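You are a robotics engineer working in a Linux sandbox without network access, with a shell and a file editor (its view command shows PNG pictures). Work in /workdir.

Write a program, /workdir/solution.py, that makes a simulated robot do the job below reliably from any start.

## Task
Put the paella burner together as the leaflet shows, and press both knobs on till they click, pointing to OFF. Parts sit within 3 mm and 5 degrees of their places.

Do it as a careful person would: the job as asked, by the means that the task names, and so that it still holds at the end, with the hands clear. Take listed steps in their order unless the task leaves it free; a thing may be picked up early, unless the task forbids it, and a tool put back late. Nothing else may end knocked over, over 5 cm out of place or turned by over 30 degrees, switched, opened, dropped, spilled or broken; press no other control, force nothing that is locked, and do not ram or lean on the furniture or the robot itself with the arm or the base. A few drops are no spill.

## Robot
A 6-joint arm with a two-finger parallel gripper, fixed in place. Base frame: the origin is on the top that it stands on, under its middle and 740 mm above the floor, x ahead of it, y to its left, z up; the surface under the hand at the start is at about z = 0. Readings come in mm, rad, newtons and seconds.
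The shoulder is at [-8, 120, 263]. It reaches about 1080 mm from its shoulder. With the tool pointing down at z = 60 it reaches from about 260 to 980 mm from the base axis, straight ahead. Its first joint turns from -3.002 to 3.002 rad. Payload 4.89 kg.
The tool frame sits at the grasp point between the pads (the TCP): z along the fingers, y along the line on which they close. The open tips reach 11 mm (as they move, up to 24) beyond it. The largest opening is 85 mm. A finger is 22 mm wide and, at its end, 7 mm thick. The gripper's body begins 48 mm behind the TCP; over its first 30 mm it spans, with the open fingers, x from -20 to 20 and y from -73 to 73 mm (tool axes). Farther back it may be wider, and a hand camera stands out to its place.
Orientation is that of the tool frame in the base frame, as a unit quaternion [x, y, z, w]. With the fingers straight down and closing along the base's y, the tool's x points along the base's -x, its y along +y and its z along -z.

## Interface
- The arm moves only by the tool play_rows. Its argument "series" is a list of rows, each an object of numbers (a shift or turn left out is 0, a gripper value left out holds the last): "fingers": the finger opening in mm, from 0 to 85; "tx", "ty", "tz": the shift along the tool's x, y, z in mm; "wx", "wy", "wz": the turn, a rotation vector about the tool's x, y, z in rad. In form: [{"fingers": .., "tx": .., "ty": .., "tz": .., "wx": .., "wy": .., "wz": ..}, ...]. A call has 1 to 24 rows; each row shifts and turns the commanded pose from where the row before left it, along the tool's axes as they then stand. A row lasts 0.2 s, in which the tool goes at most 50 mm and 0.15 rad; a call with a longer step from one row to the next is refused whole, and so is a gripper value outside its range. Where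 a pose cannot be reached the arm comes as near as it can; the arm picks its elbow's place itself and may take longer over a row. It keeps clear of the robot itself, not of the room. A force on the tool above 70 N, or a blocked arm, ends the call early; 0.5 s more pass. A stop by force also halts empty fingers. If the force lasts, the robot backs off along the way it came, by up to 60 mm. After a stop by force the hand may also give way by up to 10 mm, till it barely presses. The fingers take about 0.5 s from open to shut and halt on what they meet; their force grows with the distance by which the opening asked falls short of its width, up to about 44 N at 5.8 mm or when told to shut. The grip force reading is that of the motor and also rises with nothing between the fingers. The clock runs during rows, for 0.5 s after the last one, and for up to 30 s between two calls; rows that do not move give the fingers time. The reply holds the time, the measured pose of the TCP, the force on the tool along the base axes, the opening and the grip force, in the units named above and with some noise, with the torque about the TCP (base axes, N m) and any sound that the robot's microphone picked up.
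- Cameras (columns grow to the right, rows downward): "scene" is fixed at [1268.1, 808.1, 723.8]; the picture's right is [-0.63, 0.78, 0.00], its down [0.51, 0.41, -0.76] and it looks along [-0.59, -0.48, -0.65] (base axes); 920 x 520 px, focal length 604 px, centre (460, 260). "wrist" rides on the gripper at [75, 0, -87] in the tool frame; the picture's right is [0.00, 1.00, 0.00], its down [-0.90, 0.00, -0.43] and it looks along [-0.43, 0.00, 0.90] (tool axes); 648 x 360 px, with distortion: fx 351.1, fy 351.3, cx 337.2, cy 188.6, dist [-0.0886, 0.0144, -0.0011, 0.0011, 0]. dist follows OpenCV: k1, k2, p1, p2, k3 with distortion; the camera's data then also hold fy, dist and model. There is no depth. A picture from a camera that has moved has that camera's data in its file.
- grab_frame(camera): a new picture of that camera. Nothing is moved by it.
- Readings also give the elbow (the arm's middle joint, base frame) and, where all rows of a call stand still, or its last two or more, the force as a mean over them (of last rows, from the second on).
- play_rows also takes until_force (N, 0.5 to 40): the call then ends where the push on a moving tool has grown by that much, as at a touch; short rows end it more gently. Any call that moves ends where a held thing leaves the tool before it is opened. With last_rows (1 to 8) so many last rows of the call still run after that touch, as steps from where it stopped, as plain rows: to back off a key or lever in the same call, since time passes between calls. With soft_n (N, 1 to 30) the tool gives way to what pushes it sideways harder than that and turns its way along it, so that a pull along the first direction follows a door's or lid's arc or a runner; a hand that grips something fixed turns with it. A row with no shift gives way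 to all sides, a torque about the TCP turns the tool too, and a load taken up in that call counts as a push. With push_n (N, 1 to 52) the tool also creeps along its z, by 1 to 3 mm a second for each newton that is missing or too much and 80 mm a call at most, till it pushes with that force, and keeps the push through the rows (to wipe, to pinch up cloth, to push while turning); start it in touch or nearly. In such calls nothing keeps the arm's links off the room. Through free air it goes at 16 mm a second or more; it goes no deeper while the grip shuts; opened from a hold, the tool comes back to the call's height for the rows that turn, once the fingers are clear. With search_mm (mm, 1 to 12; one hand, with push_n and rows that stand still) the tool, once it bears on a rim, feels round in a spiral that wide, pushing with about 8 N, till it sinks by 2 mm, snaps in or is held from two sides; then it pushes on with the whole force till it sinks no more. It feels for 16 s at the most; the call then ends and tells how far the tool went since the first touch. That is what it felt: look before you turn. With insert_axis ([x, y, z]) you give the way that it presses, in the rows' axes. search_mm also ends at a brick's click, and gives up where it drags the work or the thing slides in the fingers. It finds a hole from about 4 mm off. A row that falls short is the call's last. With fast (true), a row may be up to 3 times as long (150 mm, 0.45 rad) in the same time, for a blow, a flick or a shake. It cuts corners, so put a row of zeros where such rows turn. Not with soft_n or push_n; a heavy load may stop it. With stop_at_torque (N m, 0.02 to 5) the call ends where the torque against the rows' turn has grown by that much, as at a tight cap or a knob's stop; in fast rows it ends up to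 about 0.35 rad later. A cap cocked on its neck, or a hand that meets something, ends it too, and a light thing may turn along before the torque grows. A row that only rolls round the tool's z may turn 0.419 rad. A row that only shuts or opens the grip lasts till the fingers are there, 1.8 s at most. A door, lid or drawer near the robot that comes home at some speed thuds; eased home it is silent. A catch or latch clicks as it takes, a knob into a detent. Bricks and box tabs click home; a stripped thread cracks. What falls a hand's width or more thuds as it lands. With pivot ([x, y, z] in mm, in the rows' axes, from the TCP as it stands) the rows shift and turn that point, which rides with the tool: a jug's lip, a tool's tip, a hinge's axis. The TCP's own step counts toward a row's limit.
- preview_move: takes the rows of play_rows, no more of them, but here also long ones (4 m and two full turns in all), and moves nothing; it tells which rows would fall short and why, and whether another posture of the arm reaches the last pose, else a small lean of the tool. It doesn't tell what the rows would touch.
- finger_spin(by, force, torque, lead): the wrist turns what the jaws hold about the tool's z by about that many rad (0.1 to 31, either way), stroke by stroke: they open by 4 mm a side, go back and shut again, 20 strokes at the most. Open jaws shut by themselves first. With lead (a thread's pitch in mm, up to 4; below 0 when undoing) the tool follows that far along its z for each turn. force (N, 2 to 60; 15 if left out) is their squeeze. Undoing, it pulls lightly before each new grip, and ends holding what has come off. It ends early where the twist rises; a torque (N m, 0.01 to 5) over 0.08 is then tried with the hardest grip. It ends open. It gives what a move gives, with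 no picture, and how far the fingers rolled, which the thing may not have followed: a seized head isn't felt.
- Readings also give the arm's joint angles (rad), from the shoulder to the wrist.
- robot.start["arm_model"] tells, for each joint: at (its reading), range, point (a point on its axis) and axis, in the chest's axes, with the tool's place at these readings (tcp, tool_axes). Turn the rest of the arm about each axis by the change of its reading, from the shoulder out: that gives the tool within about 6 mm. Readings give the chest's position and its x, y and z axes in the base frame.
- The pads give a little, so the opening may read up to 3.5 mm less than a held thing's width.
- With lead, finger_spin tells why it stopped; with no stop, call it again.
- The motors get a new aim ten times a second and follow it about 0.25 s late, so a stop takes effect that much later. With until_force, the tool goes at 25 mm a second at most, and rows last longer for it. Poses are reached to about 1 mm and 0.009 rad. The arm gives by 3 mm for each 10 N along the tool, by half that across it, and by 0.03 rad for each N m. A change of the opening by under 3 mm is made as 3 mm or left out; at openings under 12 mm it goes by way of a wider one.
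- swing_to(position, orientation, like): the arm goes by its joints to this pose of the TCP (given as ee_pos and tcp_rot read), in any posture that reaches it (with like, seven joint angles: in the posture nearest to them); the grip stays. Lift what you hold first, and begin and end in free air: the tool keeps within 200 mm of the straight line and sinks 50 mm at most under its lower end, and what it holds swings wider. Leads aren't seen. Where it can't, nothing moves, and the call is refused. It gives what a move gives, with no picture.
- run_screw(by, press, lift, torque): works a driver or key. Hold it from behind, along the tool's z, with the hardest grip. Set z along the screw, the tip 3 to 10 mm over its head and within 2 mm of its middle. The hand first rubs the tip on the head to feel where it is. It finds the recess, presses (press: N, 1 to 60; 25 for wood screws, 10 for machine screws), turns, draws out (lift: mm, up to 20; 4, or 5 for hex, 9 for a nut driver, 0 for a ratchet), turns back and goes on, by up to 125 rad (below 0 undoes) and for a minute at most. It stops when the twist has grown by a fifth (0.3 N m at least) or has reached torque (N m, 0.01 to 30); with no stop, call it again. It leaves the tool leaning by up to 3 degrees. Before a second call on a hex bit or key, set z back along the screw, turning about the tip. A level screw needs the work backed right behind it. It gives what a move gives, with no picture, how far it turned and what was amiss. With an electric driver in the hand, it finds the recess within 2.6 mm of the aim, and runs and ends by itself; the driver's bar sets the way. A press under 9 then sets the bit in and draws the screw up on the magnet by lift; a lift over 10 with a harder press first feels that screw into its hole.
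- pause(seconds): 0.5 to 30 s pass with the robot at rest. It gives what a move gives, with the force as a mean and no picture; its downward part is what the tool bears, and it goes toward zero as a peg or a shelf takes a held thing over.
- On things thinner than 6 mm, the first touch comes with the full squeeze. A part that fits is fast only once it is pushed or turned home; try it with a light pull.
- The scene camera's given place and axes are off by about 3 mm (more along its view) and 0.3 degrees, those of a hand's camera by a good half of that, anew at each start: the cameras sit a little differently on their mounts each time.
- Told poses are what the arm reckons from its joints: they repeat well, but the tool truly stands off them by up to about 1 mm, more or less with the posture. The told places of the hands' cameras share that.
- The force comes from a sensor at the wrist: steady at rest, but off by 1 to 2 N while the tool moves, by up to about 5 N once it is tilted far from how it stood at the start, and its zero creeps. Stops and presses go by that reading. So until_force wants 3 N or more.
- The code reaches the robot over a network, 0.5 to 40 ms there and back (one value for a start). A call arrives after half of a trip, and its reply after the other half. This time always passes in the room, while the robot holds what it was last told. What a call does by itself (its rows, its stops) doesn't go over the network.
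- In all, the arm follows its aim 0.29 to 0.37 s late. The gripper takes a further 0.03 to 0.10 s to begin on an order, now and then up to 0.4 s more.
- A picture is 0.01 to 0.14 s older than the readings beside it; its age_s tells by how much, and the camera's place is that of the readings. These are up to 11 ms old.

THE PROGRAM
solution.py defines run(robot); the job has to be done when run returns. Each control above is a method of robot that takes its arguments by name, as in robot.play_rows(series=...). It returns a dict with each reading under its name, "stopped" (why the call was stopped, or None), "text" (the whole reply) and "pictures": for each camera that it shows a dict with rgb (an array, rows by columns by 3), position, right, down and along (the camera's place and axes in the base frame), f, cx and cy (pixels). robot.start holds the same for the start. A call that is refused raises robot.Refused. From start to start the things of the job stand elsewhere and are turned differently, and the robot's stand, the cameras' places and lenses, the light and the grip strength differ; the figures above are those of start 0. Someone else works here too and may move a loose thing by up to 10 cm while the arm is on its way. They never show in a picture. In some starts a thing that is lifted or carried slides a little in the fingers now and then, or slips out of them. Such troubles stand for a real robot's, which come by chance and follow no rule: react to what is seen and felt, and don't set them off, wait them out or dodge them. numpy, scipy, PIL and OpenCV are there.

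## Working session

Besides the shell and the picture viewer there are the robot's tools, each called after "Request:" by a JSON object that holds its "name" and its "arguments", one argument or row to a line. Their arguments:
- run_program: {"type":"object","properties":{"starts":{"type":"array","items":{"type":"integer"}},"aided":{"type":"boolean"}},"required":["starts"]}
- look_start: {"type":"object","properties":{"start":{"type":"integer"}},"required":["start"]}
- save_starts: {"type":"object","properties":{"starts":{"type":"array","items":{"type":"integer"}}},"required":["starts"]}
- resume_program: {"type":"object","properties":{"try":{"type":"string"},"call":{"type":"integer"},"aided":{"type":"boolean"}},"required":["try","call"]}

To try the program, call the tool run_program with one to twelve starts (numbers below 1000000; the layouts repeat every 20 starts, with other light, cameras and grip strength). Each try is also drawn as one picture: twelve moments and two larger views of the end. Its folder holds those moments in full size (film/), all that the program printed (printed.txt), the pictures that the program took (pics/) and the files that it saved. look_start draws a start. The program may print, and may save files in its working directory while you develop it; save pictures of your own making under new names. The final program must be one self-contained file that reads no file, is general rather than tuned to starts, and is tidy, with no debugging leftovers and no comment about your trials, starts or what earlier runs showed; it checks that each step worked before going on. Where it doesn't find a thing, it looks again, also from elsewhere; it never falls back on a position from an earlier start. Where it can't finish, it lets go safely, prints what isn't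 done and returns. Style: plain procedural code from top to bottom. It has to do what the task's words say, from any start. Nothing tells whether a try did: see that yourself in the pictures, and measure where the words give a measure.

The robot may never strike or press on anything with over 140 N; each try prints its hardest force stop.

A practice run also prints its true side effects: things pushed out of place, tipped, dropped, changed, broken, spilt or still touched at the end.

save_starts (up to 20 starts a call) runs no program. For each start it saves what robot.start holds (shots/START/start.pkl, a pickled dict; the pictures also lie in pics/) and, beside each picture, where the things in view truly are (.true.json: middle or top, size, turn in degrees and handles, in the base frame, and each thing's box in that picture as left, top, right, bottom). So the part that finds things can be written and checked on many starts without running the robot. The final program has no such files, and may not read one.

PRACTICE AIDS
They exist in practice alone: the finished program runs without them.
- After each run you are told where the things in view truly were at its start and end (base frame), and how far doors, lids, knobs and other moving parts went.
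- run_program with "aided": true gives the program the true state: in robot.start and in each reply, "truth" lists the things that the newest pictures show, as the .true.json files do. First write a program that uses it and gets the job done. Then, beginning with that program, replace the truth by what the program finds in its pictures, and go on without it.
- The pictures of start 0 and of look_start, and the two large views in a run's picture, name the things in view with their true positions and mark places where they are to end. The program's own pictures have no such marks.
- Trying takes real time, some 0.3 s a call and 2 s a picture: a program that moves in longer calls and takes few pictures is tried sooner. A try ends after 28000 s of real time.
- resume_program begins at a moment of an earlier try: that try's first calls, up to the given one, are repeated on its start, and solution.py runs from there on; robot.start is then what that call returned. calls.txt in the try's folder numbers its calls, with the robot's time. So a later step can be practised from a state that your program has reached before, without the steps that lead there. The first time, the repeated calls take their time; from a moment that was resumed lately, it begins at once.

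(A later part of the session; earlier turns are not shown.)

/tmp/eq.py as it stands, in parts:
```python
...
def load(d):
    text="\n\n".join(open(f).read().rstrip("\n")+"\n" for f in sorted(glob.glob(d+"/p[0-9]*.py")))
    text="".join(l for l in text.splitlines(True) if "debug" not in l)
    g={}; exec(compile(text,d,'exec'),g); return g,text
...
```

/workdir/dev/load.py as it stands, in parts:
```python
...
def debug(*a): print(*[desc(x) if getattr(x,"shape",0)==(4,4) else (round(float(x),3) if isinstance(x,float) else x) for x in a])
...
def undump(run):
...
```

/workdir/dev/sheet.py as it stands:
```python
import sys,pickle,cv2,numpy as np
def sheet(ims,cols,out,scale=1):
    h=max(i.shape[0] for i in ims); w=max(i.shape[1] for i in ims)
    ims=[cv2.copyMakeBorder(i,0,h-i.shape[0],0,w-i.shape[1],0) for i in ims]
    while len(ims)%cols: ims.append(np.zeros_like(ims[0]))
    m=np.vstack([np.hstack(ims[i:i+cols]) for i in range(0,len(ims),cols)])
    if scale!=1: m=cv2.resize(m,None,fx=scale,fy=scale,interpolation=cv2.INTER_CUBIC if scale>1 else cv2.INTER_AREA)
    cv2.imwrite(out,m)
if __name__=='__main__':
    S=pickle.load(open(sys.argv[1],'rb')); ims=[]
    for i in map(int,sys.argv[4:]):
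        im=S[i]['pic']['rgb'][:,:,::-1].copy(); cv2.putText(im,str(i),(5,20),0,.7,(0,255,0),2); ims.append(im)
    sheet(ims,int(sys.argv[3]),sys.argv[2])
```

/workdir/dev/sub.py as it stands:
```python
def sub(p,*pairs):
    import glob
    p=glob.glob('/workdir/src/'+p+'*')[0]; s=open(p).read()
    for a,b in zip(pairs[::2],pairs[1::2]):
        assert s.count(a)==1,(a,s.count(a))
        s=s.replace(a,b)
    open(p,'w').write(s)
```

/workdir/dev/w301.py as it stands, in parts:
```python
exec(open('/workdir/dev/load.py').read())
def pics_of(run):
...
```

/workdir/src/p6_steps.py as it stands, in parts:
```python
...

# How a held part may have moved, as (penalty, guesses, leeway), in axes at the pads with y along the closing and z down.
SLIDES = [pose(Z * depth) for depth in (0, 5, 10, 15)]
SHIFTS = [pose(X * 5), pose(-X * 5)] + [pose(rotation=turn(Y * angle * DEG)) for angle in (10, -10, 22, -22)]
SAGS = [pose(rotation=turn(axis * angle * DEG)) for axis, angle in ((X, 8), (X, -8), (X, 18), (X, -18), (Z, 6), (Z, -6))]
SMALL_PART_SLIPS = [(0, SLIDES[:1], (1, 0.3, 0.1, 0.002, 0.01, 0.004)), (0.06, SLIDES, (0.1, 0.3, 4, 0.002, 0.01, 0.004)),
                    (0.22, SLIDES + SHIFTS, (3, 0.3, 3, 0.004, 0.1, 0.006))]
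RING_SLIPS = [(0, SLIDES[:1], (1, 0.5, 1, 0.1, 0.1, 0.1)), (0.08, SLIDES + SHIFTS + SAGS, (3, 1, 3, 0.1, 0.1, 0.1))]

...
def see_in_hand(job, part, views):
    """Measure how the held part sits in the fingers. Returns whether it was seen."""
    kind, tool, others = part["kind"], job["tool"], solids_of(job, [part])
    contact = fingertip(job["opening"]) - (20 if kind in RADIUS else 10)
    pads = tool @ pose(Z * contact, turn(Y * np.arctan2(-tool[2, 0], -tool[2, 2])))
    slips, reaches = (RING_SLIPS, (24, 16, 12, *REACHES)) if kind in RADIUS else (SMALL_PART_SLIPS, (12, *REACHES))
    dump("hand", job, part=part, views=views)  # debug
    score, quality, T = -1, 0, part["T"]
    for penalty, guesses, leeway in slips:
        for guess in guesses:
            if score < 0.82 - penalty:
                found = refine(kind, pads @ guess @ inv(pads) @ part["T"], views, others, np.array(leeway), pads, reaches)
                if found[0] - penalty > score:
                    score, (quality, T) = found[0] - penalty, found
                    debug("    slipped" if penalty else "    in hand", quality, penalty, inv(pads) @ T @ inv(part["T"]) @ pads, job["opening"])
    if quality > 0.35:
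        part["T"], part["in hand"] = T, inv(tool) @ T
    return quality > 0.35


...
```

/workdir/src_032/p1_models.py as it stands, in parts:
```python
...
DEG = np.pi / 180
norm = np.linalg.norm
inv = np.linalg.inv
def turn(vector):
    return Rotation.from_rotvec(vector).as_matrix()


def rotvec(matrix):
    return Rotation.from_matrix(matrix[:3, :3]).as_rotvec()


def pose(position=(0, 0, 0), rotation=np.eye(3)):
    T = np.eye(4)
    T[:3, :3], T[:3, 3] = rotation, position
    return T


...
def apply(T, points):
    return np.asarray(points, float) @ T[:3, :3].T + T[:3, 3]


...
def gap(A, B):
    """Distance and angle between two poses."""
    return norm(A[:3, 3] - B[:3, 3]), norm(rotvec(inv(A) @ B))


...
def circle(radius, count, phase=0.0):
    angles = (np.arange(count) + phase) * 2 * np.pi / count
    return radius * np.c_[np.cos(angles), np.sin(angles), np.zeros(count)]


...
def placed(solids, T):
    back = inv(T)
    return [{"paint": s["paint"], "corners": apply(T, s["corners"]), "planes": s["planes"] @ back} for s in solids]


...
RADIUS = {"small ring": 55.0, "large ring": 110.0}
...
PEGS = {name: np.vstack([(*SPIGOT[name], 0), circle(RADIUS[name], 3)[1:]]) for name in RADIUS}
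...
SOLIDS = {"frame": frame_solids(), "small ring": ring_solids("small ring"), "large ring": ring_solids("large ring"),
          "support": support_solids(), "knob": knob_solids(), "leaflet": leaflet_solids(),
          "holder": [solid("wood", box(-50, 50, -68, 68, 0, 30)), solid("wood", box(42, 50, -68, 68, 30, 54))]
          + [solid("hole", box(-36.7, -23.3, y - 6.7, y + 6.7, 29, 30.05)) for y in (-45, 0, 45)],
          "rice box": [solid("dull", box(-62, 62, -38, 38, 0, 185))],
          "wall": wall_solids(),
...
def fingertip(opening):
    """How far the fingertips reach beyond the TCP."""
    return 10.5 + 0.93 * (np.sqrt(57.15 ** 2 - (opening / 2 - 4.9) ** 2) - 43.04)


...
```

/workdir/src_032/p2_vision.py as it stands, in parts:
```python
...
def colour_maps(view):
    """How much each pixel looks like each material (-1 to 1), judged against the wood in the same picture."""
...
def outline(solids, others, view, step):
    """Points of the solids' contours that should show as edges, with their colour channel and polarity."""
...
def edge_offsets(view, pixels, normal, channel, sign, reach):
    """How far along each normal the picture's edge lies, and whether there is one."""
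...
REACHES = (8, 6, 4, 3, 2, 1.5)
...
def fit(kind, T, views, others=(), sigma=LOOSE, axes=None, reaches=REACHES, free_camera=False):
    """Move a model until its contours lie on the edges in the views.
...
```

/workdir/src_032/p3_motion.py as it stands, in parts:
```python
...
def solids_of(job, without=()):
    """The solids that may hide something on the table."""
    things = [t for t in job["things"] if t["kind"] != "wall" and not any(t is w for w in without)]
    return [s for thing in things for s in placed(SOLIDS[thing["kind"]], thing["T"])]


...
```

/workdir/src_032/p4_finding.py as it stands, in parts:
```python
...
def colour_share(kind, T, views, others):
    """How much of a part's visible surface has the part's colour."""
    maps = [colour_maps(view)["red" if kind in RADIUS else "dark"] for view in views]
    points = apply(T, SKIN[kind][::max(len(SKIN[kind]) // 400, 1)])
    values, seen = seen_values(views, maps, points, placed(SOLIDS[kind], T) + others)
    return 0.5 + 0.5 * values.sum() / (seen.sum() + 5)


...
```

View /tmp/a.png

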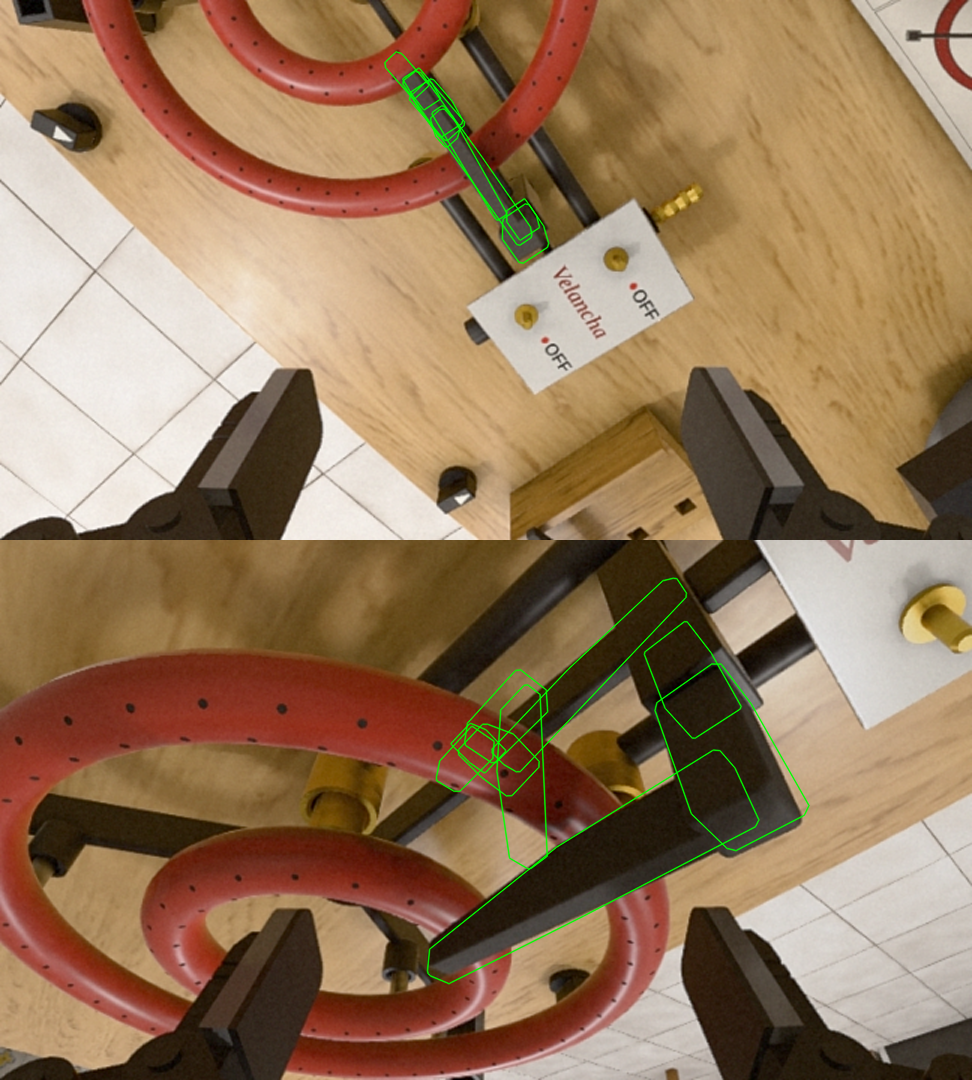

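```bash
cd /workdir && echo "#302"; awk '/^== knob/{f=1} f' runs/033_start302/log.txt | cut -c1-170 | grep -v "settled" | head -90; echo "#318"; awk '/^== knob/{f=1} f' runs/033_start318/log.txt | cut -c1-170 | grep -v "settled\|    press" | head -70
```

```text
#302
== knob 666 (346.9 390.3 0.1|-8.3 -3.2 103.9)
  locate knob 1 0.895 (347.6 390.0 -0.5|-0.0 0.0 131.8)
  locate knob 2 0.872 (347.6 389.9 -0.8|-0.0 -0.0 131.7)
  state None []
  move [1 1.25 0 12.4 28.4 28.4 0 (347.6 389.9 31.8|180.0 -0.0 131.7) (404.4 176.3 67.9|0.1 -0.1 176.9)]
  before grip 0.909 (0.0 0.0 0.0|-0.0 0.0 0.0)
  gripped (0.0 -0.3 -0.8|-0.0 -0.1 0.1) 12.7 38.6
  way in 47.9 [0 -50 8.03]
    in hand 0.876 0 (-0.1 0.7 -0.0|-0.0 0.1 0.0) 12.7
    frame 0.912 (0.2 -0.3 0.0|-0.0 -0.0 -0.0)
    in hand 0.896 0 (-0.7 -0.2 -0.0|-0.0 0.1 -0.0) 12.7
    frame 0.832 (0.0 -0.5 0.0|-0.0 -0.0 0.1)
    in hand 0.931 0 (0.1 0.4 -0.0|-0.0 0.2 0.0) 12.7
      ~ 710 None stopped in row 8: the force on the tool changed by as much as was aske [0.6 -0.5 -1.2]
  lowered (0.1 0.0 10.1|-0.1 -0.2 0.2) [10.1] [0.54 -0.61 -1.33]
      ~ 713 snap stopped in row 1: it sank and bears again, or is held from two sides;  [0.5 0.7 -0.3]
  felt (-0.4 0.3 -0.6|-0.0 -0.3 0.2) [0.4 0.18 -0.48]
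    press 2 5.87 [0 0 0]
    press 3.3 8.86 [0 0 0]
    press 4.6 11.8 [0 0 0]
    press 5.9 17.8 [0 0 0]
    press 7.2 20.7 [0 0 -0.1]
    press 8.5 23.5 [0 0.1 -0.1]
    press 9.8 29.4 [0 0.1 -0.2]
    press 11.1 32.3 [0.1 0.1 -0.3]
    press 12.4 35.2 [0.1 0.1 -0.3]
    press 13.7 38.1 [0.1 0.1 -0.4]
== knob 741 (404.7 176.7 67.0|0.1 -0.4 177.2)
  locate knob 1 0.92 (404.8 177.0 67.8|0.1 0.2 177.2)
  locate knob 2 0.915 (404.6 177.0 67.8|0.2 0.3 177.6)
    frame 0.895 (-0.2 -0.0 -0.0|-0.0 0.0 -0.1)
  state 1 [(-0.1 0.2 -0.1|0.1 0.4 0.7)]
      ~ 760 None stopped in row 22: the force on the tool changed by as much as was ask [-0.8 0.1 -0.6]
  pressed [0.215 -0.0317 0.685]
    press 2 5.15 [0.2 0.3 -0.1]
    press 3.3 8.21 [0.3 0.6 -0.2]
    press 4.6 13.5 [0.3 0.6 -0.2]
    press 5.9 16.4 [0.3 0.6 -0.2]
    press 7.2 19.4 [0.3 0.6 -0.2]
    press 8.5 22.3 [0.3 0.6 -0.3]
    press 9.8 28.1 [0.4 0.7 -0.3]
    press 11.1 31.1 [0.5 0.7 -0.3]
    press 12.4 34 [0.5 0.8 -0.3]
    press 13.7 39.8 [0.6 0.8 -0.3]
== knob 783 (404.6 177.0 67.8|0.2 0.3 177.6)
  locate knob 1 0.893 (405.0 176.2 66.8|0.8 0.7 177.8)
  locate knob 2 0.794 (404.4 176.8 67.1|0.2 -0.6 177.3)
    frame 0.828 (0.1 0.3 -0.0|0.0 0.0 0.0)
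  state 1 [(0.0 0.0 -0.7|0.1 -0.5 0.5)]
      ~ 801 None stopped in row 22: the force on the tool changed by as much as was ask [0.2 -0.7 0]
  pressed [0.195 -0.0619 1.03]
    press 2 5.32 [0 0 -0.1]
    press 3.3 8.29 [0.1 0.1 -0.1]
    press 4.6 14.2 [0.2 0.1 -0.1]
    press 5.9 17.2 [0.2 0.1 -0.1]
    press 7.2 20.1 [0.2 0.1 -0.1]
    press 8.5 23 [0.2 0.1 -0.1]
    press 9.8 28.8 [0.2 0 -0.2]
    press 11.1 31.8 [0.3 0 -0.2]
    press 12.4 34.7 [0.3 0 -0.2]
    press 13.7 40.4 [0.3 0 -0.2]
== knob 825 (404.4 176.8 67.1|0.2 -0.6 177.3)
  locate knob 1 0.92 (405.0 177.0 67.7|0.0 0.1 177.1)
  locate knob 2 0.884 (404.7 176.9 67.8|0.2 0.3 177.7)
    frame 0.876 (-0.2 -0.2 -0.0|-0.0 0.0 -0.0)
  state 1 [(-0.1 0.1 -0.1|0.1 0.4 0.8)]
== knob 834 (596.3 393.1 -0.2|-0.4 -0.1 -57.1)
  locate knob 1 0.843 (597.2 393.0 -0.5|-0.0 -0.0 -58.0)
  locate knob 2 0.84 (597.1 393.3 -0.7|-0.0 -0.0 -58.2)
  state None []
  move [0 1.25 0 12.4 28.4 28.4 0 (597.1 393.3 31.9|-180.0 0.0 121.8) (407.9 237.0 67.8|0.1 -0.1 176.9)]
  before grip 0.855 (0.1 0.1 0.0|-0.0 0.0 0.0)
  gripped (-0.1 0.0 -0.6|0.2 -0.2 0.0) 13.2 38.8
  way in 42.2 [-49.5 -49.5 8.07]
    in hand 0.876 0 (0.2 0.7 -0.0|-0.0 0.1 -0.0) 13.2
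    frame 0.853 (-0.2 0.2 -0.0|-0.0 0.0 -0.0)
    in hand 0.323 0 (-0.5 -0.3 -0.0|0.0 0.1 0.0) 12.7
    in hand 0.355 0 (-0.1 -0.4 -0.0|0.0 -0.0 0.0) 12.7
      ~ 888 None stopped in row 11: the force on the tool changed by as much as was ask [-0.5 -0.6 -0.7]
  laid (-0.5 -0.4 0.3|0.0 0.1 0.2)
== knob 894 (458.5 327.3 -0.2|0.0 0.1 -179.8)
  locate knob 1 0.88 (457.9 328.2 -0.5|-0.0 -0.0 -179.9)
  locate knob 2 0.841 (458.3 328.2 -0.4|0.0 -0.0 -179.7)
  state None []
  move [0 1.24 0 12.4 28.4 28.4 0 (458.3 328.2 32.2|180.0 0.0 0.3) (408.1 236.8 67.7|0.1 -0.1 176.8)]
  before grip 0.836 (0.1 -0.0 0.0|0.0 0.0 -0.0)
  gripped (0.3 -0.5 -0.6|0.2 -0.2 -0.2) 12.7 39
    in hand 0.877 0 (-0.4 -0.9 -0.0|0.0 0.1 0.0) 12.7
    frame 0.795 (0.1 -0.1 -0.0|-0.0 0.0 0.0)
    in hand 0.934 0 (0.3 -0.0 -0.0|0.0 0.2 -0.0) 12.7
#318
== knob 587 (408.5 409.4 1.5|4.0 -0.6 23.8)
  locate knob 1 0.918 (408.4 409.1 -0.5|-0.0 -0.0 17.7)
  locate knob 2 0.853 (408.2 409.3 -0.7|-0.0 0.0 17.2)
  state None []
  move [0 1.25 0 12.4 28.4 28.4 0 (408.2 409.3 31.9|-180.0 -0.0 -162.8) (397.6 218.9 67.6|0.0 -0.0 179.6)]
  before grip 0 (-0.0 0.0 0.0|-0.0 0.0 0.0)
== knob 602 (408.2 409.3 -0.7|-0.0 0.0 17.2)
  locate knob 1 0.818 (341.7 368.0 -0.5|-0.0 0.0 12.7)
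  locate knob 2 0.813 (341.5 367.9 -0.7|0.0 0.0 12.6)
  state None []
  move [0 1.25 0 12.4 28.4 28.4 0 (341.5 367.9 31.9|180.0 -0.0 -167.4) (397.6 218.9 67.6|0.0 -0.0 179.6)]
  before grip 0.771 (0.1 -0.1 0.0|0.0 0.0 -0.0)
  gripped (0.2 -0.0 -0.5|0.2 0.1 0.1) 12.9 31.9
  way in 65.9 [-11.5 -27.7 8.2]
    in hand 0.679 0 (-0.6 -1.1 -0.0|0.0 0.1 0.1) 12.9
    slipped 0.862 0.06 (-0.0 -1.3 -0.8|0.0 0.1 0.1) 12.9
    frame 0.846 (0.0 -0.3 0.0|-0.0 -0.0 0.0)
    in hand 0.251 0 (-0.4 0.1 -0.0|-0.0 0.0 0.0) 12.9
    in hand 0.258 0 (-0.6 0.1 -0.0|-0.0 0.0 0.0) 12.9
      ~ 652 None stopped in row 11: the force on the tool changed by as much as was ask [0.1 0.4 -0.2]
  laid (-0.5 -0.0 0.5|0.3 0.1 -0.2)
== knob 658 (491.4 401.8 1.2|0.7 0.0 -42.6)
  locate knob 1 0.837 (490.8 402.3 -0.5|-0.0 0.0 -42.9)
  locate knob 2 0.796 (491.4 402.2 -0.4|0.0 -0.0 -43.3)
  state None []
  move [0 1.24 0 12.4 28.4 28.4 0 (491.4 402.2 32.2|180.0 0.0 136.7) (397.6 219.2 67.6|0.0 -0.0 179.6)]
  before grip 0.914 (-0.0 -0.1 -0.0|0.0 -0.0 -0.0)
  gripped (0.0 0.4 -0.8|-0.1 0.0 0.4) 12.9 32.1
  way in 30.2 [26.8 -64.7 8]
    in hand 0.84 0 (0.3 -0.8 -0.0|0.0 0.1 0.0) 12.9
    frame 0.822 (-0.1 0.2 -0.0|-0.0 0.0 -0.0)
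    in hand 0.261 0 (0.7 0.3 0.0|-0.0 -0.0 -0.0) 12.9
    in hand 0.263 0 (0.3 0.3 -0.0|-0.0 -0.1 -0.0) 12.9
      ~ 717 None stopped in row 12: the force on the tool changed by as much as was ask [-0.1 -0.3 0.5]
  laid (-0.2 0.4 0.2|0.1 -0.1 0.1)
== knob 723 (368.3 323.2 -0.3|0.1 -0.1 -179.9)
  locate knob 1 0.866 (368.5 321.1 -0.5|-0.0 -0.0 179.5)
  locate knob 2 0.839 (368.7 321.1 -0.7|0.0 -0.0 180.0)
  state None []
  move [1 1.25 0 12.4 28.4 28.4 0 (368.7 321.1 31.9|-180.0 -0.0 180.0) (397.2 159.0 67.6|0.0 -0.0 179.6)]
  before grip 0.81 (-0.0 0.2 0.0|-0.0 -0.0 0.0)
  gripped (0.2 -0.8 -0.3|0.2 0.0 -0.1) 13.2 31.7
    in hand 0.811 0 (-0.8 -1.3 -0.0|0.0 0.1 -0.1) 13.2
    frame 0.907 (-0.1 -0.1 0.0|-0.0 -0.0 0.0)
    in hand 0.928 0 (0.4 -0.2 -0.0|0.0 -0.1 -0.0) 13.2
    frame 0.789 (-0.0 0.8 0.0|-0.0 -0.0 -0.1)
    in hand 0.866 0 (0.1 -0.4 -0.0|0.0 -0.0 0.0) 13.2
      ~ 766 None stopped in row 14: the force on the tool changed by as much as was ask [-0.3 0.1 -0.2]
  lowered (-0.0 -0.1 1.1|0.1 0.1 0.0) [1.07] [-0.31 0.05 0.52]
      ~ 771 snap None [-1.2 -1 7.3]
== knob 779 (397.5 158.7 67.5|0.0 0.1 179.5)
  locate knob 1 0.921 (397.5 158.9 67.8|0.1 0.3 179.2)
  locate knob 2 0.878 (397.5 158.9 66.7|-0.0 0.0 179.7)
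    frame 0.856 (0.1 -1.2 -0.0|-0.0 0.0 0.2)
  state 1 [(-0.3 0.4 -0.9|-0.1 0.1 0.1)]
== knob 787 (458.6 322.9 -0.0|0.3 0.1 179.8)
  locate knob 1 0.867 (457.5 320.1 -0.5|0.0 0.0 -179.9)
  locate knob 2 0.853 (457.4 320.3 -0.5|0.0 -0.0 179.9)
  state None []
  move [0 1.25 0 12.4 28.4 28.4 0 (457.4 320.3 32.1|180.0 0.0 -0.1) (397.7 219.3 67.6|0.0 -0.0 179.6)]
  before grip 0.863 (-0.0 -0.0 -0.0|0.0 -0.0 -0.0)
  gripped (0.0 0.2 -0.3|0.2 -0.0 -0.0) 12.9 32.1
    in hand 0.761 0 (-0.5 0.8 -0.0|-0.0 0.0 -0.0) 12.9
    frame 0.882 (0.2 0.5 0.0|0.0 -0.0 -0.1)
    in hand 0.892 0 (-0.1 0.5 -0.0|-0.0 0.1 -0.0) 12.9
    frame 0.783 (-0.2 -0.0 0.0|0.0 -0.0 -0.1)
    in hand 0.872 0 (0.6 -0.1 -0.0|-0.0 0.1 0.0) 12.9
  lowered (-0.4 -0.1 0.8|-0.4 -0.0 -0.0) [0.839] [-1.45 -0.44 5.77]
      ~ 840 snap None [-5.2 -1.2 19.3]
== knob 848 (397.9 219.4 67.2|-0.3 -0.1 179.5)
```

```bash
cd /workdir && export OMP_NUM_THREADS=1 OPENBLAS_NUM_THREADS=1 && cat > dev/w318.py <<'EOF'
exec(open('/workdir/dev/load.py').read())
ims=[]
for run,t0,t1 in (('033_start318',635,645),('033_start302',872,880),('033_start318',755,760)):
    D=undump(run)
    n,job,x=[d for d in D if d[0]=='hand' and t0<d[1]['time']<t1][0]
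    part=x['part']; v=x['views'][0]; others=solids_of(job,[part])
    F,share,_=fit('knob',part['T'],[v],others,np.array((1,1,0.1,0.002,0.01,0.004)),reaches=(12,*REACHES))
    debug(run,job['time'],share,colour_share('knob',F,[v],others),inv(part['T'])@F)
    c=outline(placed(SOLIDS['knob'],F),others,v,2.5); off,seen=edge_offsets(v,*c[1:],1.5)
    k=3; im=cv2.resize(v['rgb'][:,:,::-1].copy(),None,fx=k,fy=k,interpolation=cv2.INTER_CUBIC)
    for p,o,s in zip(c[1],off,seen): cv2.circle(im,tuple(((p+.5)*k).astype(int)),2,(0,255,0) if s and abs(o)<.8 else (0,0,255),-1)
    ims.append(im[450:,600:1400])
    dark=((colour_maps(v)['dark']+1)*127).astype(np.uint8); ims.append(cv2.cvtColor(cv2.resize(dark,None,fx=k,fy=k),cv2.COLOR_GRAY2BGR)[450:,600:1400])
sheet(ims,2,'/tmp/a.png',.7)
EOF
python dev/w318.py
```

```text
033_start318 639.3 0.973 0.921 (0.5,2.3,-0.0) ypr [ 0.  -0.1 -0. ]
033_start302 875.8 1.0 0.921 (0.5,-1.8,0.0) ypr [-0.   0.2  0. ]
033_start318 757.3 1.0 0.928 (0.4,0.3,0.0) ypr [-0.   0.1  0. ]
```

View /tmp/a.png

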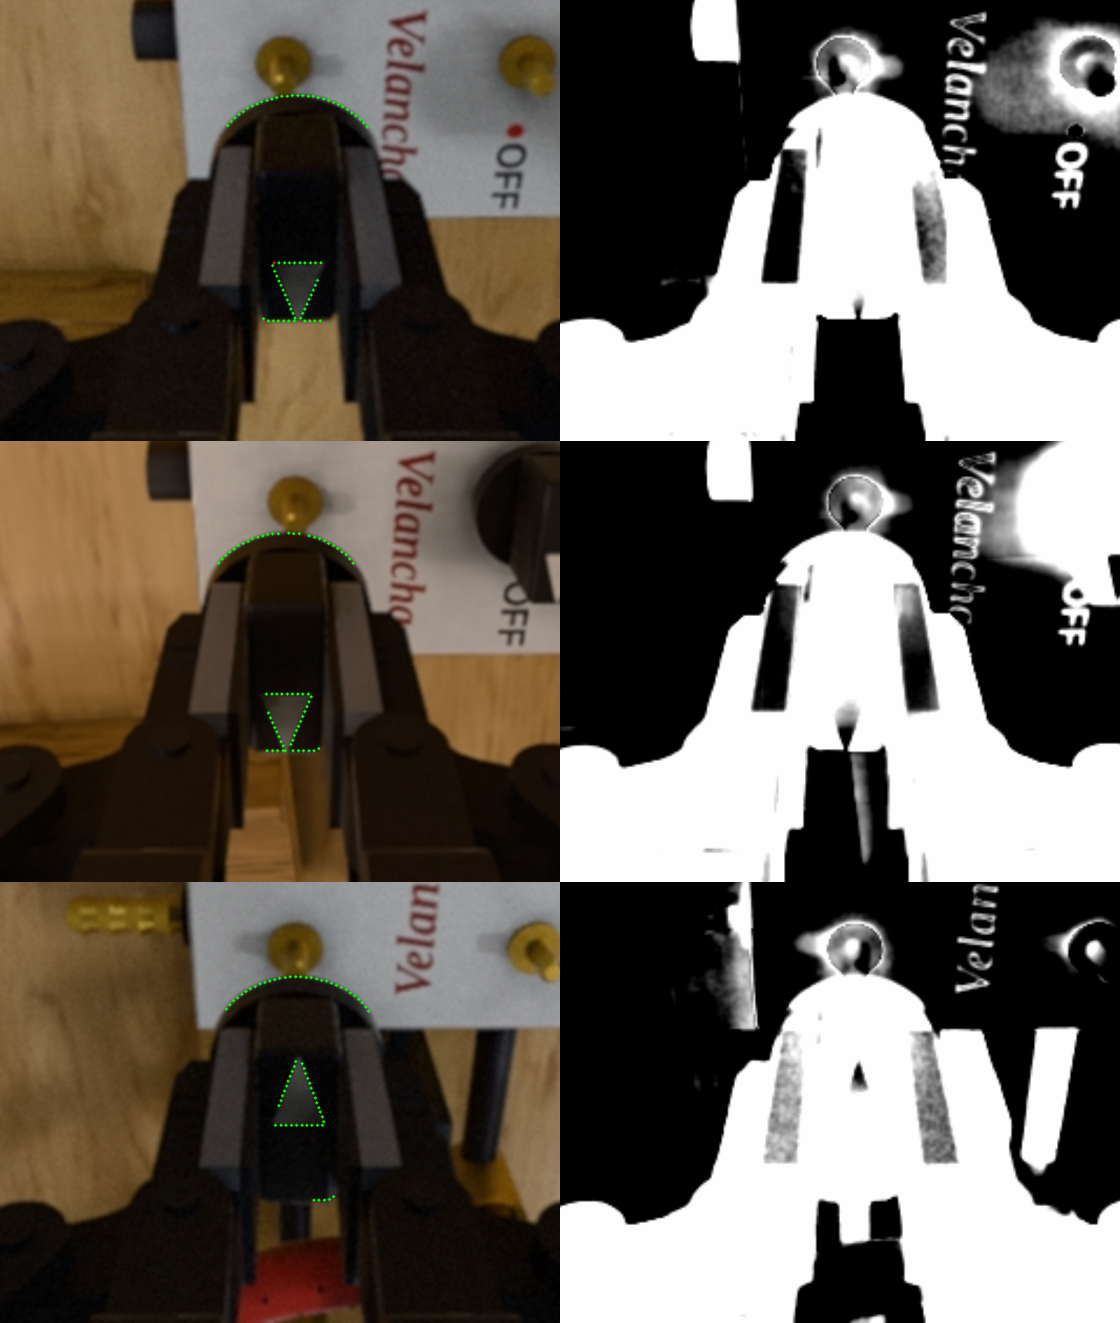

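```bash
cd /workdir && export OMP_NUM_THREADS=1 OPENBLAS_NUM_THREADS=1 && cat > dev/ih.py <<'EOF'
exec(open('/workdir/dev/load.py').read())
import sys,copy
def debug(*a): pass
OLD=SMALL_PART_SLIPS
NEW=[(p,g,(l[0],1.0,*l[2:])) for p,g,l in OLD]
_refine=refine; last=[]
def refine(*a,**k):
    r=_refine(*a,**k); last.append(r); return r
rows=[]
for run in sorted(glob.glob('/workdir/runs/'+sys.argv[1]+'*')):
    for n,job,x in undump(run.split('/')[-1]):
        if n!='hand' or x['part']['kind'] in RADIUS: continue
        part=x['part']; T0=part['T'].copy(); res=[]
        for SMALL_PART_SLIPS in (OLD,NEW):
            part['T']=T0.copy(); last.clear(); ok=see_in_hand(job,part,x['views'])
            q=[r[0] for r in last if r[1] is part['T']]
            res.append((q[0] if q else max(r[0] for r in last),part['T'],len(last)))
        d=apply(inv(res[0][1])@res[1][1],PEGS[part['kind']][0])-PEGS[part['kind']][0]
        rows.append((res[0][0],res[1][0],norm(d[:2]),res[0][2],res[1][2]))
        if norm(d)>0.8 or abs(res[0][0]-res[1][0])>0.12 or res[1][0]<0.55: print(run[-8:],job['time'],part['kind'],'%.2f %.2f'%(res[0][0],res[1][0]),d,'%.1f'%(gap(res[0][1],res[1][1])[1]/DEG),flush=True)
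rows=np.array(rows); print(len(rows),rows.mean(0),np.percentile(rows[:,:2],[1,5,25],axis=0))
EOF
(python dev/ih.py 033 > /tmp/ih33.txt 2>&1 &) ; python dev/ih.py 030 > /tmp/ih30.txt 2>&1; sleep 45; cat /tmp/ih30.txt /tmp/ih33.txt
```

```text
start127 350.8 support 0.84 0.88 [-0.87 -0.21  1.88] 1.8
start127 412.8 support 0.66 0.84 [-0.09 -0.2   0.01] 0.1
_start62 422.3 support 0.76 0.78 [-1.9  -0.11  2.27] 0.1
_start62 713.5 knob 0.65 0.92 [ 0.1  -0.39  0.  ] 0.1
_start63 510.7 support 0.76 0.83 [-1.87 -0.06 -0.3 ] 0.2
_start63 514.2 support 0.75 0.87 [-1.81  0.06  0.02] 0.1
_start63 645.4 knob 0.33 0.94 [-0.41 -2.08  0.01] 0.1
_start63 653.1 knob 0.40 0.85 [ 0.06 -1.    0.01] 0.1
_start66 625.0 knob 0.68 0.93 [-0.01 -0.36  0.01] 0.1
_start71 460.9 support 0.63 0.86 [-0.07  0.27  0.  ] 0.2
_start71 464.9 support 0.82 0.84 [-0.58 -0.04  0.99] 0.3
_start71 651.1 knob 0.60 0.74 [-0.01 -0.34  0.02] 0.2
_start71 659.8 knob 0.30 0.78 [0.29 2.53 0.  ] 0.1
_start71 667.4 knob 0.27 0.67 [-0.2   2.29  0.01] 0.1
_start74 280.0 support 0.63 0.86 [-0.3   0.03  0.03] 0.2
_start77 334.6 support 0.82 0.70 [-0.17  1.57  0.06] 0.1
_start77 397.5 support 0.72 0.72 [-1.55  0.31  1.85] 0.7
_start78 432.4 support 0.64 0.89 [-0.32 -0.29  0.64] 0.2
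_start78 623.7 knob 0.54 0.93 [-0.03 -0.58  0.  ] 0.0
_start79 354.4 support 0.58 0.86 [-0.32 -0.14 -0.03] 1.0
_start79 422.8 support 0.35 0.78 [ 2.23 -0.05 -1.39] 0.1
_start79 432.6 support 0.41 0.78 [ 1.97 -0.08  0.66] 0.1
200 [0.82 0.85 0.18 2.69 1.78] [[0.33 0.67]
 [0.63 0.72]
 [0.79 0.81]]
start301 524.2 support 0.80 0.80 [ 8.45 -0.2  -1.85] 6.2
start301 532.1 support 0.51 0.52 [-0.01  0.04 -0.  ] 0.0
start301 602.6 support 0.74 0.74 [-1.3  -0.04 -0.16] 2.0
start302 452.6 support 0.53 0.79 [-0.39 -1.73  0.19] 2.1
start302 875.8 knob 0.36 0.93 [ 0.49 -1.84  0.01] 0.1
start302 882.5 knob 0.35 0.89 [-0.06 -1.29  0.01] 0.1
start303 470.9 support 0.40 0.87 [1.47 0.48 1.54] 2.2
start303 553.3 support 0.82 0.70 [-0.16 -1.85  0.15] 0.8
start303 625.5 support 0.82 0.67 [ 4.02 -0.01  1.78] 9.3
start309 294.3 support 0.83 0.67 [0.07 2.11 0.24] 1.3
start309 361.9 support 0.65 0.63 [ 0.1   0.9  -0.23] 0.2
start309 485.1 knob 0.32 0.90 [ 0.28 -2.01  0.02] 0.0
start309 491.8 knob 0.39 0.89 [-0.03 -0.97  0.01] 0.1
start311 500.8 support 0.80 0.72 [-0.95 -0.13  2.59] 1.7
start311 676.5 knob 0.40 0.72 [ 0.25  1.4  -0.02] 0.3
start313 463.4 support 0.57 0.86 [-0.16 -0.26  0.01] 0.3
start313 589.8 knob 0.75 0.82 [ 0.43 -0.12 -0.67] 0.4
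start314 281.8 support 0.73 0.69 [0.25 2.5  0.26] 0.8
start317 461.8 support 0.73 0.75 [-0.94  0.2   0.96] 0.4
start317 948.0 knob 0.72 0.93 [0.01 0.28 0.  ] 0.1
start318 490.5 support 0.63 0.84 [-0.17 -0.34  0.01] 0.3
start318 498.4 support 0.81 0.87 [-1.09  0.13  1.99] 0.2
start318 557.4 support 0.70 0.84 [ 0.03 -0.19  0.  ] 0.2
start318 632.6 knob 0.86 0.90 [ 0.52 -0.2  -0.77] 0.2
start318 639.3 knob 0.28 0.90 [ 0.47  2.31 -0.01] 0.1
start318 646.4 knob 0.27 0.85 [0.62 2.44 0.  ] 0.0
start318 704.3 knob 0.27 0.88 [-0.61  2.27 -0.  ] 0.1
start318 711.1 knob 0.29 0.84 [-0.38  2.1   0.02] 0.0
252 [0.8  0.83 0.25 3.09 2.21] [[0.28 0.6 ]
 [0.56 0.65]
 [0.76 0.79]]
```

```bash
cd /workdir && export OMP_NUM_THREADS=1 OPENBLAS_NUM_THREADS=1 && cat > dev/ih2.py <<'EOF'
exec(open('/workdir/dev/load.py').read())
import sys
OLD=SMALL_PART_SLIPS
NEW=[(p,g,(l[0],1.0,*l[2:])) for p,g,l in OLD]
def debug(*a): print('      ',a[0].strip(),'%.2f'%a[1],a[2],a[3][:3,3].round(1),(rotvec(a[3])/DEG).round(1))
for run,t in (('033_start309',294.3),('033_start303',553.3),('033_start303',625.5),('030_start77',334.6),('033_start314',281.8)):
    D=[d for d in undump(run) if d[0]=='hand']; i=[k for k,d in enumerate(D) if abs(d[1]['time']-t)<.1][0]
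    n,job,x=D[i]; part=x['part']; T0=part['T'].copy(); H0=part['in hand'].copy(); print(run,t,'tool z',job['tool'][:3,2].round(2))
    for SMALL_PART_SLIPS in (OLD,NEW):
        part['T']=T0.copy(); see_in_hand(job,part,x['views']); print('    peg in tool',apply(part['in hand'],PEGS['support'][0]).round(1))
    for k in (i-1,i,i+1,i+2): print('   logged before',D[k][1]['time'],apply(D[k][2]['part']['in hand'] if k!=i else H0,PEGS['support'][0]).round(1))
EOF
python dev/ih2.py
```

```text
033_start309 294.3 tool z [ 0.64 -0.42 -0.64]
       in hand 0.21 0 [ 1.  -0.5  0. ] [-0.  -0.   0.1]
       slipped 0.63 0.06 [ 0.  -0.6  1.1] [0. 0. 0.]
       slipped 0.63 0.06 [ 0.  -0.6  1.1] [0. 0. 0.]
       slipped 0.83 0.22 [ 2.8 -0.5  1.6] [ 0.3 -1.3  0.1]
    peg in tool [19.5  0.3 39.5]
       in hand 0.20 0 [ 1.8 -1.   0. ] [-0.1 -0.1  0.1]
       slipped 0.67 0.06 [ 0.  -0.8  1.1] [0. 0. 0.]
       slipped 0.67 0.06 [ 0.  -0.8  1.1] [ 0. -0.  0.]
    peg in tool [17.9  0.2 40.9]
   logged before 287.6 [17.3  0.  40.4]
   logged before 294.3 [17.1  1.  40.2]
   logged before 297.9 [19.5  0.3 39.5]
   logged before 355.4 [16.5  0.  40.2]
033_start303 553.3 tool z [-0.04  0.77 -0.64]
       in hand 0.04 0 [-0.3 -0.4  0. ] [ 0. -0.  0.]
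       slipped 0.43 0.06 [ 0.  -1.1  1.1] [-0.   0.1  0. ]
       slipped 0.45 0.06 [ 0.  -1.1  1.1] [0. 0. 0.]
       slipped 0.67 0.22 [ 1.2 -1.2  1.2] [-0.   0.8  0. ]
       slipped 0.70 0.22 [ 1.2 -1.2  1.2] [-0.   0.6  0. ]
       slipped 0.82 0.22 [ 1.5 -1.3  1.2] [-0.   0.8  0.1]
    peg in tool [18.9 -0.4 39.5]
       in hand 0.36 0 [ 0.2 -1.4  0. ] [ 0. -0. -0.]
       slipped 0.70 0.06 [ 0.  -1.4  1.2] [-0.  0. -0.]
       slipped 0.70 0.06 [ 0.  -1.4  1.2] [-0.  0. -0.]
    peg in tool [17.6 -0.5 40.8]
   logged before 545.5 [16.9  0.  40.3]
   logged before 553.3 [16.7  0.9 40.1]
   logged before 557.3 [18.9 -0.4 39.5]
   logged before 617.5 [ 2.5  0.  68.2]
033_start303 625.5 tool z [ 0.   -0.01 -1.  ]
       in hand 0.56 0 [0.7 0.7 0. ] [-0.   0.2  0.1]
       slipped 0.63 0.06 [-0.   0.8  2.2] [-0.   0.1  0. ]
       slipped 0.65 0.06 [-0.   0.8  2.9] [-0. -0. -0.]
       slipped 0.82 0.22 [-3.9  0.8  2.7] [-0.1  9.  -0.2]
       slipped 0.82 0.22 [-3.8  0.8  2.5] [-0.1  9.6 -0.2]
    peg in tool [ 9.3  0.2 69.3]
       in hand 0.67 0 [0.8 0.8 0. ] [0.  0.3 0. ]
    peg in tool [ 5.1  0.2 68.2]
   logged before 617.5 [ 2.5  0.  68.2]
   logged before 625.5 [ 4.  -0.7 68.2]
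   logged before 630.5 [ 9.3  0.2 69.3]
   logged before 688.9 [-0.6  0.  56.1]
030_start77 334.6 tool z [ 0.7  -0.32 -0.64]
       in hand 0.32 0 [1.  0.6 0. ] [-0.1 -0.1  0.1]
       slipped 0.65 0.06 [0.  0.7 1.3] [-0.1  0.  -0. ]
       slipped 0.66 0.06 [0.  0.7 1.3] [-0.1  0.  -0. ]
       slipped 0.82 0.22 [1.6 0.7 1.4] [-0.1  0.   0. ]
    peg in tool [19.3  1.2 40.4]
       in hand 0.34 0 [1.4 0.9 0. ] [-0.  -0.1  0.1]
       slipped 0.70 0.06 [0.  0.9 1.3] [-0.   0.1  0. ]
       slipped 0.70 0.06 [0.  0.9 1.3] [-0.   0.1  0. ]
    peg in tool [18.3  1.3 41.6]
   logged before 329.1 [17.3  0.  40.8]
   logged before 334.6 [17.2  0.4 40.8]
   logged before 338.6 [19.3  1.2 40.4]
   logged before 391.4 [-11.1   0.   42.2]
033_start314 281.8 tool z [ 0.65 -0.4  -0.65]
       in hand 0.38 0 [ 1.9 -0.9  0.1] [-0.1  0.2  0.1]
       slipped 0.48 0.06 [ 0.  -0.7  0.6] [0.  0.1 0. ]
       slipped 0.71 0.22 [ 2.1 -0.8  0.9] [ 0.1 -0.8  0.1]
       slipped 0.71 0.22 [ 1.9 -0.9  0.8] [ 0.1 -0.8  0.1]
       slipped 0.71 0.22 [ 2.1 -0.9  0.8] [ 0.1 -0.1  0.2]
       slipped 0.73 0.22 [ 2.1 -1.   0.6] [0.  0.7 0.3]
    peg in tool [19.1  0.  38.7]
       in hand 0.50 0 [ 1.2 -1.5  0.1] [-0.1  0.3  0.1]
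       slipped 0.69 0.06 [ 0.  -1.3  0.5] [-0.1 -0.1  0.1]
    peg in tool [17.3 -0.2 40.5]
   logged before 275.3 [17.   0.  40.2]
   logged before 281.8 [16.9  1.1 40.2]
   logged before 285.8 [19.1  0.  38.7]
   logged before 340.1 [17.3  0.  40.6]
```

```bash
cd /workdir && export OMP_NUM_THREADS=1 OPENBLAS_NUM_THREADS=1 && cat > /tmp/t4.py <<'EOF'
exec(open('dev/sub.py').read())
sub('p6','''# How a held part may have moved, as (penalty, guesses, leeway), in axes at the pads with y along the closing and z down.
''','''# How a held part may have moved, as (penalty, guesses, leeway), in axes at the pads with y along the closing.
# For slips, z points down; for the first case, which is only the play between camera and fingers, along the fingers.
''',
'''SMALL_PART_SLIPS = [(0, SLIDES[:1], (1, 0.3, 0.1, 0.002, 0.01, 0.004)), (0.06, SLIDES, (0.1, 0.3, 4, 0.002, 0.01, 0.004)),
                    (0.22, SLIDES + SHIFTS, (3, 0.3, 3, 0.004, 0.1, 0.006))]
RING_SLIPS = [(0, SLIDES[:1], (1, 0.5, 1, 0.1, 0.1, 0.1))''','''SMALL_PART_SLIPS = [(0, SLIDES[:1], (1.2, 1, 0.1, 0.002, 0.01, 0.004)), (0.06, SLIDES, (0.1, 1, 4, 0.002, 0.01, 0.004)),
                    (0.22, SLIDES + SHIFTS, (3, 1, 3, 0.004, 0.1, 0.006))]
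RING_SLIPS = [(0, SLIDES[:1], (1, 0.5, 1, 0.1, 0.1, 0.1))''',
'''    contact = fingertip(job["opening"]) - (20 if kind in RADIUS else 10)
    pads = tool @ pose(Z * contact, turn(Y * np.arctan2(-tool[2, 0], -tool[2, 2])))
''','''    fingers = tool @ pose(Z * (fingertip(job["opening"]) - (20 if kind in RADIUS else 10)))
    plumb = fingers @ pose(rotation=turn(Y * np.arctan2(-tool[2, 0], -tool[2, 2])))
''',
'''    for penalty, guesses, leeway in slips:
''','''    for penalty, guesses, leeway in slips:
        pads = plumb if penalty else fingers
''')
EOF
python /tmp/t4.py && cat > dev/ih.py <<'EOF'
import glob,sys
old={}
def dump(*a,**k): pass
for f in sorted(glob.glob('/workdir/src_032/p[0-9]*.py')): exec(compile(open(f).read(),f,'exec'),old)
exec(open('/workdir/dev/load.py').read())
last=[]
def debug(*a): last.append((a[1],a[2]))
old['debug']=debug; old['dump']=dump
rows=[]
for run in sorted(glob.glob('/workdir/runs/'+sys.argv[1]+'*')):
    for n,job,x in undump(run.split('/')[-1]):
        if n!='hand' or x['part']['kind'] in RADIUS: continue
        part=x['part']; T0=part['T'].copy(); res=[]
        for f in (old['see_in_hand'],see_in_hand):
            part['T']=T0.copy(); last.clear(); ok=f(job,part,x['views'])
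            res.append((last[-1][0],part['T'],last[-1][1]))
        d=apply(inv(res[0][1])@res[1][1],PEGS[part['kind']][0])-PEGS[part['kind']][0]
        rows.append((res[0][0],res[1][0],norm(d[:2]),res[0][2]>0,res[1][2]>0))
        if res[1][0]<res[0][0]-0.04 or res[1][0]<0.66 or res[1][2]>0: print(run[-8:],job['time'],part['kind'],'%.2f(%.2f) %.2f(%.2f)'%(res[0][0],res[0][2],res[1][0],res[1][2]),d.round(1),'%.1f'%(gap(res[0][1],res[1][1])[1]/DEG),flush=True)
rows=np.array(rows); print(len(rows),rows.mean(0),np.percentile(rows[:,:2],[1,5,25],axis=0).ravel())
EOF
(python dev/ih.py 033 > /tmp/ih33.txt 2>&1 &) ; python dev/ih.py 030 > /tmp/ih30.txt 2>&1; sleep 40; cat /tmp/ih30.txt /tmp/ih33.txt
```

```text
start127 350.8 support 0.84(0.22) 0.88(0.22) [-0.9 -0.2  1.9] 1.8
start127 531.1 knob 0.86(0.00) 0.80(0.00) [ 0. -0. -0.] 0.0
_start60 372.0 support 0.91(0.00) 0.87(0.00) [-0.2 -0.5 -0.3] 0.7
_start62 370.7 support 0.82(0.22) 0.66(0.00) [-0.1 -1.2  0.2] 0.4
_start62 422.3 support 0.76(0.06) 0.70(0.00) [-1.9 -0.1  2.3] 0.1
_start62 425.9 support 0.78(0.06) 0.72(0.00) [-0.3  0.   4.7] 0.1
_start62 517.8 support 0.77(0.22) 0.77(0.22) [-0.   0.  -0.1] 0.3
_start63 375.2 support 0.82(0.22) 0.65(0.00) [ 0.  -0.9  0.1] 1.1
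_start63 701.0 knob 0.86(0.06) 0.86(0.06) [ 0.  -0.1  0. ] 0.0
_start66 432.7 support 0.87(0.00) 0.73(0.00) [-0.1  1.3  0.1] 0.2
_start66 492.3 support 0.76(0.06) 0.76(0.06) [ 0. -0. -0.] 0.0
_start66 552.0 knob 0.88(0.06) 0.88(0.06) [-0. -0.  0.] 0.0
_start70 344.1 support 0.92(0.00) 0.88(0.00) [ 0.   0.5 -0. ] 0.4
_start71 339.2 support 0.82(0.06) 0.77(0.00) [-0.1 -1.2  1.6] 0.7
_start71 395.8 support 0.86(0.00) 0.79(0.00) [-0.2  0.5  0. ] 0.1
_start71 401.8 support 0.92(0.00) 0.69(0.00) [0.  1.5 0.3] 0.3
_start79 422.8 support 0.35(0.06) 0.78(0.06) [ 2.2 -0.  -1.4] 0.1
200 [0.82 0.84 0.3  0.14 0.03] [0.27 0.67 0.63 0.72 0.79 0.8 ]
start219 353.4 support 0.82(0.06) 0.82(0.06) [0.1 0.  0. ] 0.1
start219 417.2 support 0.79(0.00) 0.69(0.00) [ 0.   0.2 -0.1] 0.4
start219 426.3 support 0.71(0.00) 0.63(0.00) [-0.2  1.9  0.1] 0.3
start301 384.9 support 0.90(0.06) 0.77(0.00) [ 0.  -1.3 -0. ] 0.6
start301 524.2 support 0.80(0.22) 0.60(0.00) [12.4  0.   1.1] 13.8
start301 532.1 support 0.51(0.00) 0.51(0.00) [ 0.1  0.  -0.1] 0.1
start301 539.8 support 0.79(0.22) 0.78(0.22) [0. 0. 0.] 0.1
start301 602.6 support 0.74(0.22) 0.74(0.22) [-1.3 -0.  -0.2] 2.0
start301 610.4 support 0.65(0.00) 0.65(0.00) [ 0.2  0.  -0.1] 0.0
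start301 617.5 support 0.63(0.00) 0.63(0.00) [-0.  0.  0.] 0.0
start301 624.8 support 0.65(0.00) 0.65(0.00) [-0. -0.  0.] 0.0
start301 680.2 support 0.84(0.22) 0.83(0.22) [-0.3  0.   0.1] 0.2
start301 687.8 support 0.67(0.00) 0.65(0.00) [ 0.1 -0.  -0.1] 0.0
start301 695.0 support 0.65(0.00) 0.65(0.00) [-0.1  0.   0.1] 0.0
start301 757.9 support 0.88(0.22) 0.86(0.22) [-0.1 -0.   0. ] 0.1
start301 765.3 support 0.66(0.00) 0.65(0.00) [-0.  0. -0.] 0.0
start301 772.5 support 0.64(0.00) 0.63(0.00) [-0. -0. -0.] 0.1
start301 829.7 support 0.56(0.06) 0.55(0.06) [-0.   0.1  0. ] 0.1
start301 1106.4 support 0.70(0.06) 0.74(0.06) [-0.  -0.2  0. ] 0.2
start301 1208.4 knob 0.90(0.06) 0.90(0.06) [ 0. -0.  0.] 0.0
start301 1284.5 knob 0.94(0.06) 0.94(0.06) [ 0.  -0.1 -0. ] 0.1
start302 452.6 support 0.53(0.22) 0.79(0.06) [-0.4 -1.7  0.2] 2.1
start302 577.4 support 0.75(0.06) 0.77(0.06) [-0.1 -0.3 -0. ] 0.3
start302 699.0 knob 0.88(0.00) 0.82(0.00) [ 0.1 -0.1  0. ] 0.0
start303 470.9 support 0.40(0.00) 0.87(0.22) [1.5 0.5 1.5] 2.2
start303 557.3 support 0.83(0.00) 0.76(0.00) [-0.  -0.5  0. ] 0.1
start303 617.5 support 0.67(0.00) 0.68(0.06) [  1.7  -0.  -10.4] 0.4
start303 625.5 support 0.82(0.22) 0.68(0.00) [ 4.  -0.   1.8] 9.4
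start309 294.3 support 0.83(0.22) 0.67(0.00) [0.1 1.1 0.1] 1.4
start310 440.6 support 0.76(0.00) 0.70(0.06) [0.1 0.7 0.2] 0.3
start311 279.5 support 0.85(0.00) 0.67(0.06) [0.1 1.2 0.5] 0.6
start311 500.8 support 0.80(0.22) 0.71(0.00) [-0.9 -0.1  2.6] 1.7
start311 667.4 knob 0.66(0.00) 0.65(0.00) [-0.1 -0.1  0.2] 0.0
start311 680.6 knob 0.62(0.00) 0.63(0.00) [-0.   0.2  0. ] 0.0
start313 343.7 support 0.87(0.00) 0.73(0.00) [-0.1  1.6  0.1] 0.2
start313 589.8 knob 0.75(0.00) 0.82(0.06) [ 0.4 -0.1 -0.7] 0.4
start314 275.3 support 0.83(0.06) 0.83(0.06) [-0.1 -0.2  0. ] 0.1
start314 281.8 support 0.73(0.22) 0.68(0.00) [0.2 2.  0.2] 0.8
start317 398.4 support 0.82(0.06) 0.82(0.06) [ 0.1  0.1 -0. ] 0.1
start317 521.7 support 0.80(0.06) 0.82(0.06) [-0.1 -0.   0.1] 0.1
start317 871.8 knob 0.70(0.06) 0.80(0.06) [-0.   0.2 -0.3] 0.2
start317 941.6 knob 0.85(0.06) 0.85(0.06) [ 0. -0.  0.] 0.0
252 [0.8  0.83 0.35 0.12 0.08] [0.26 0.61 0.56 0.66 0.76 0.79]
```

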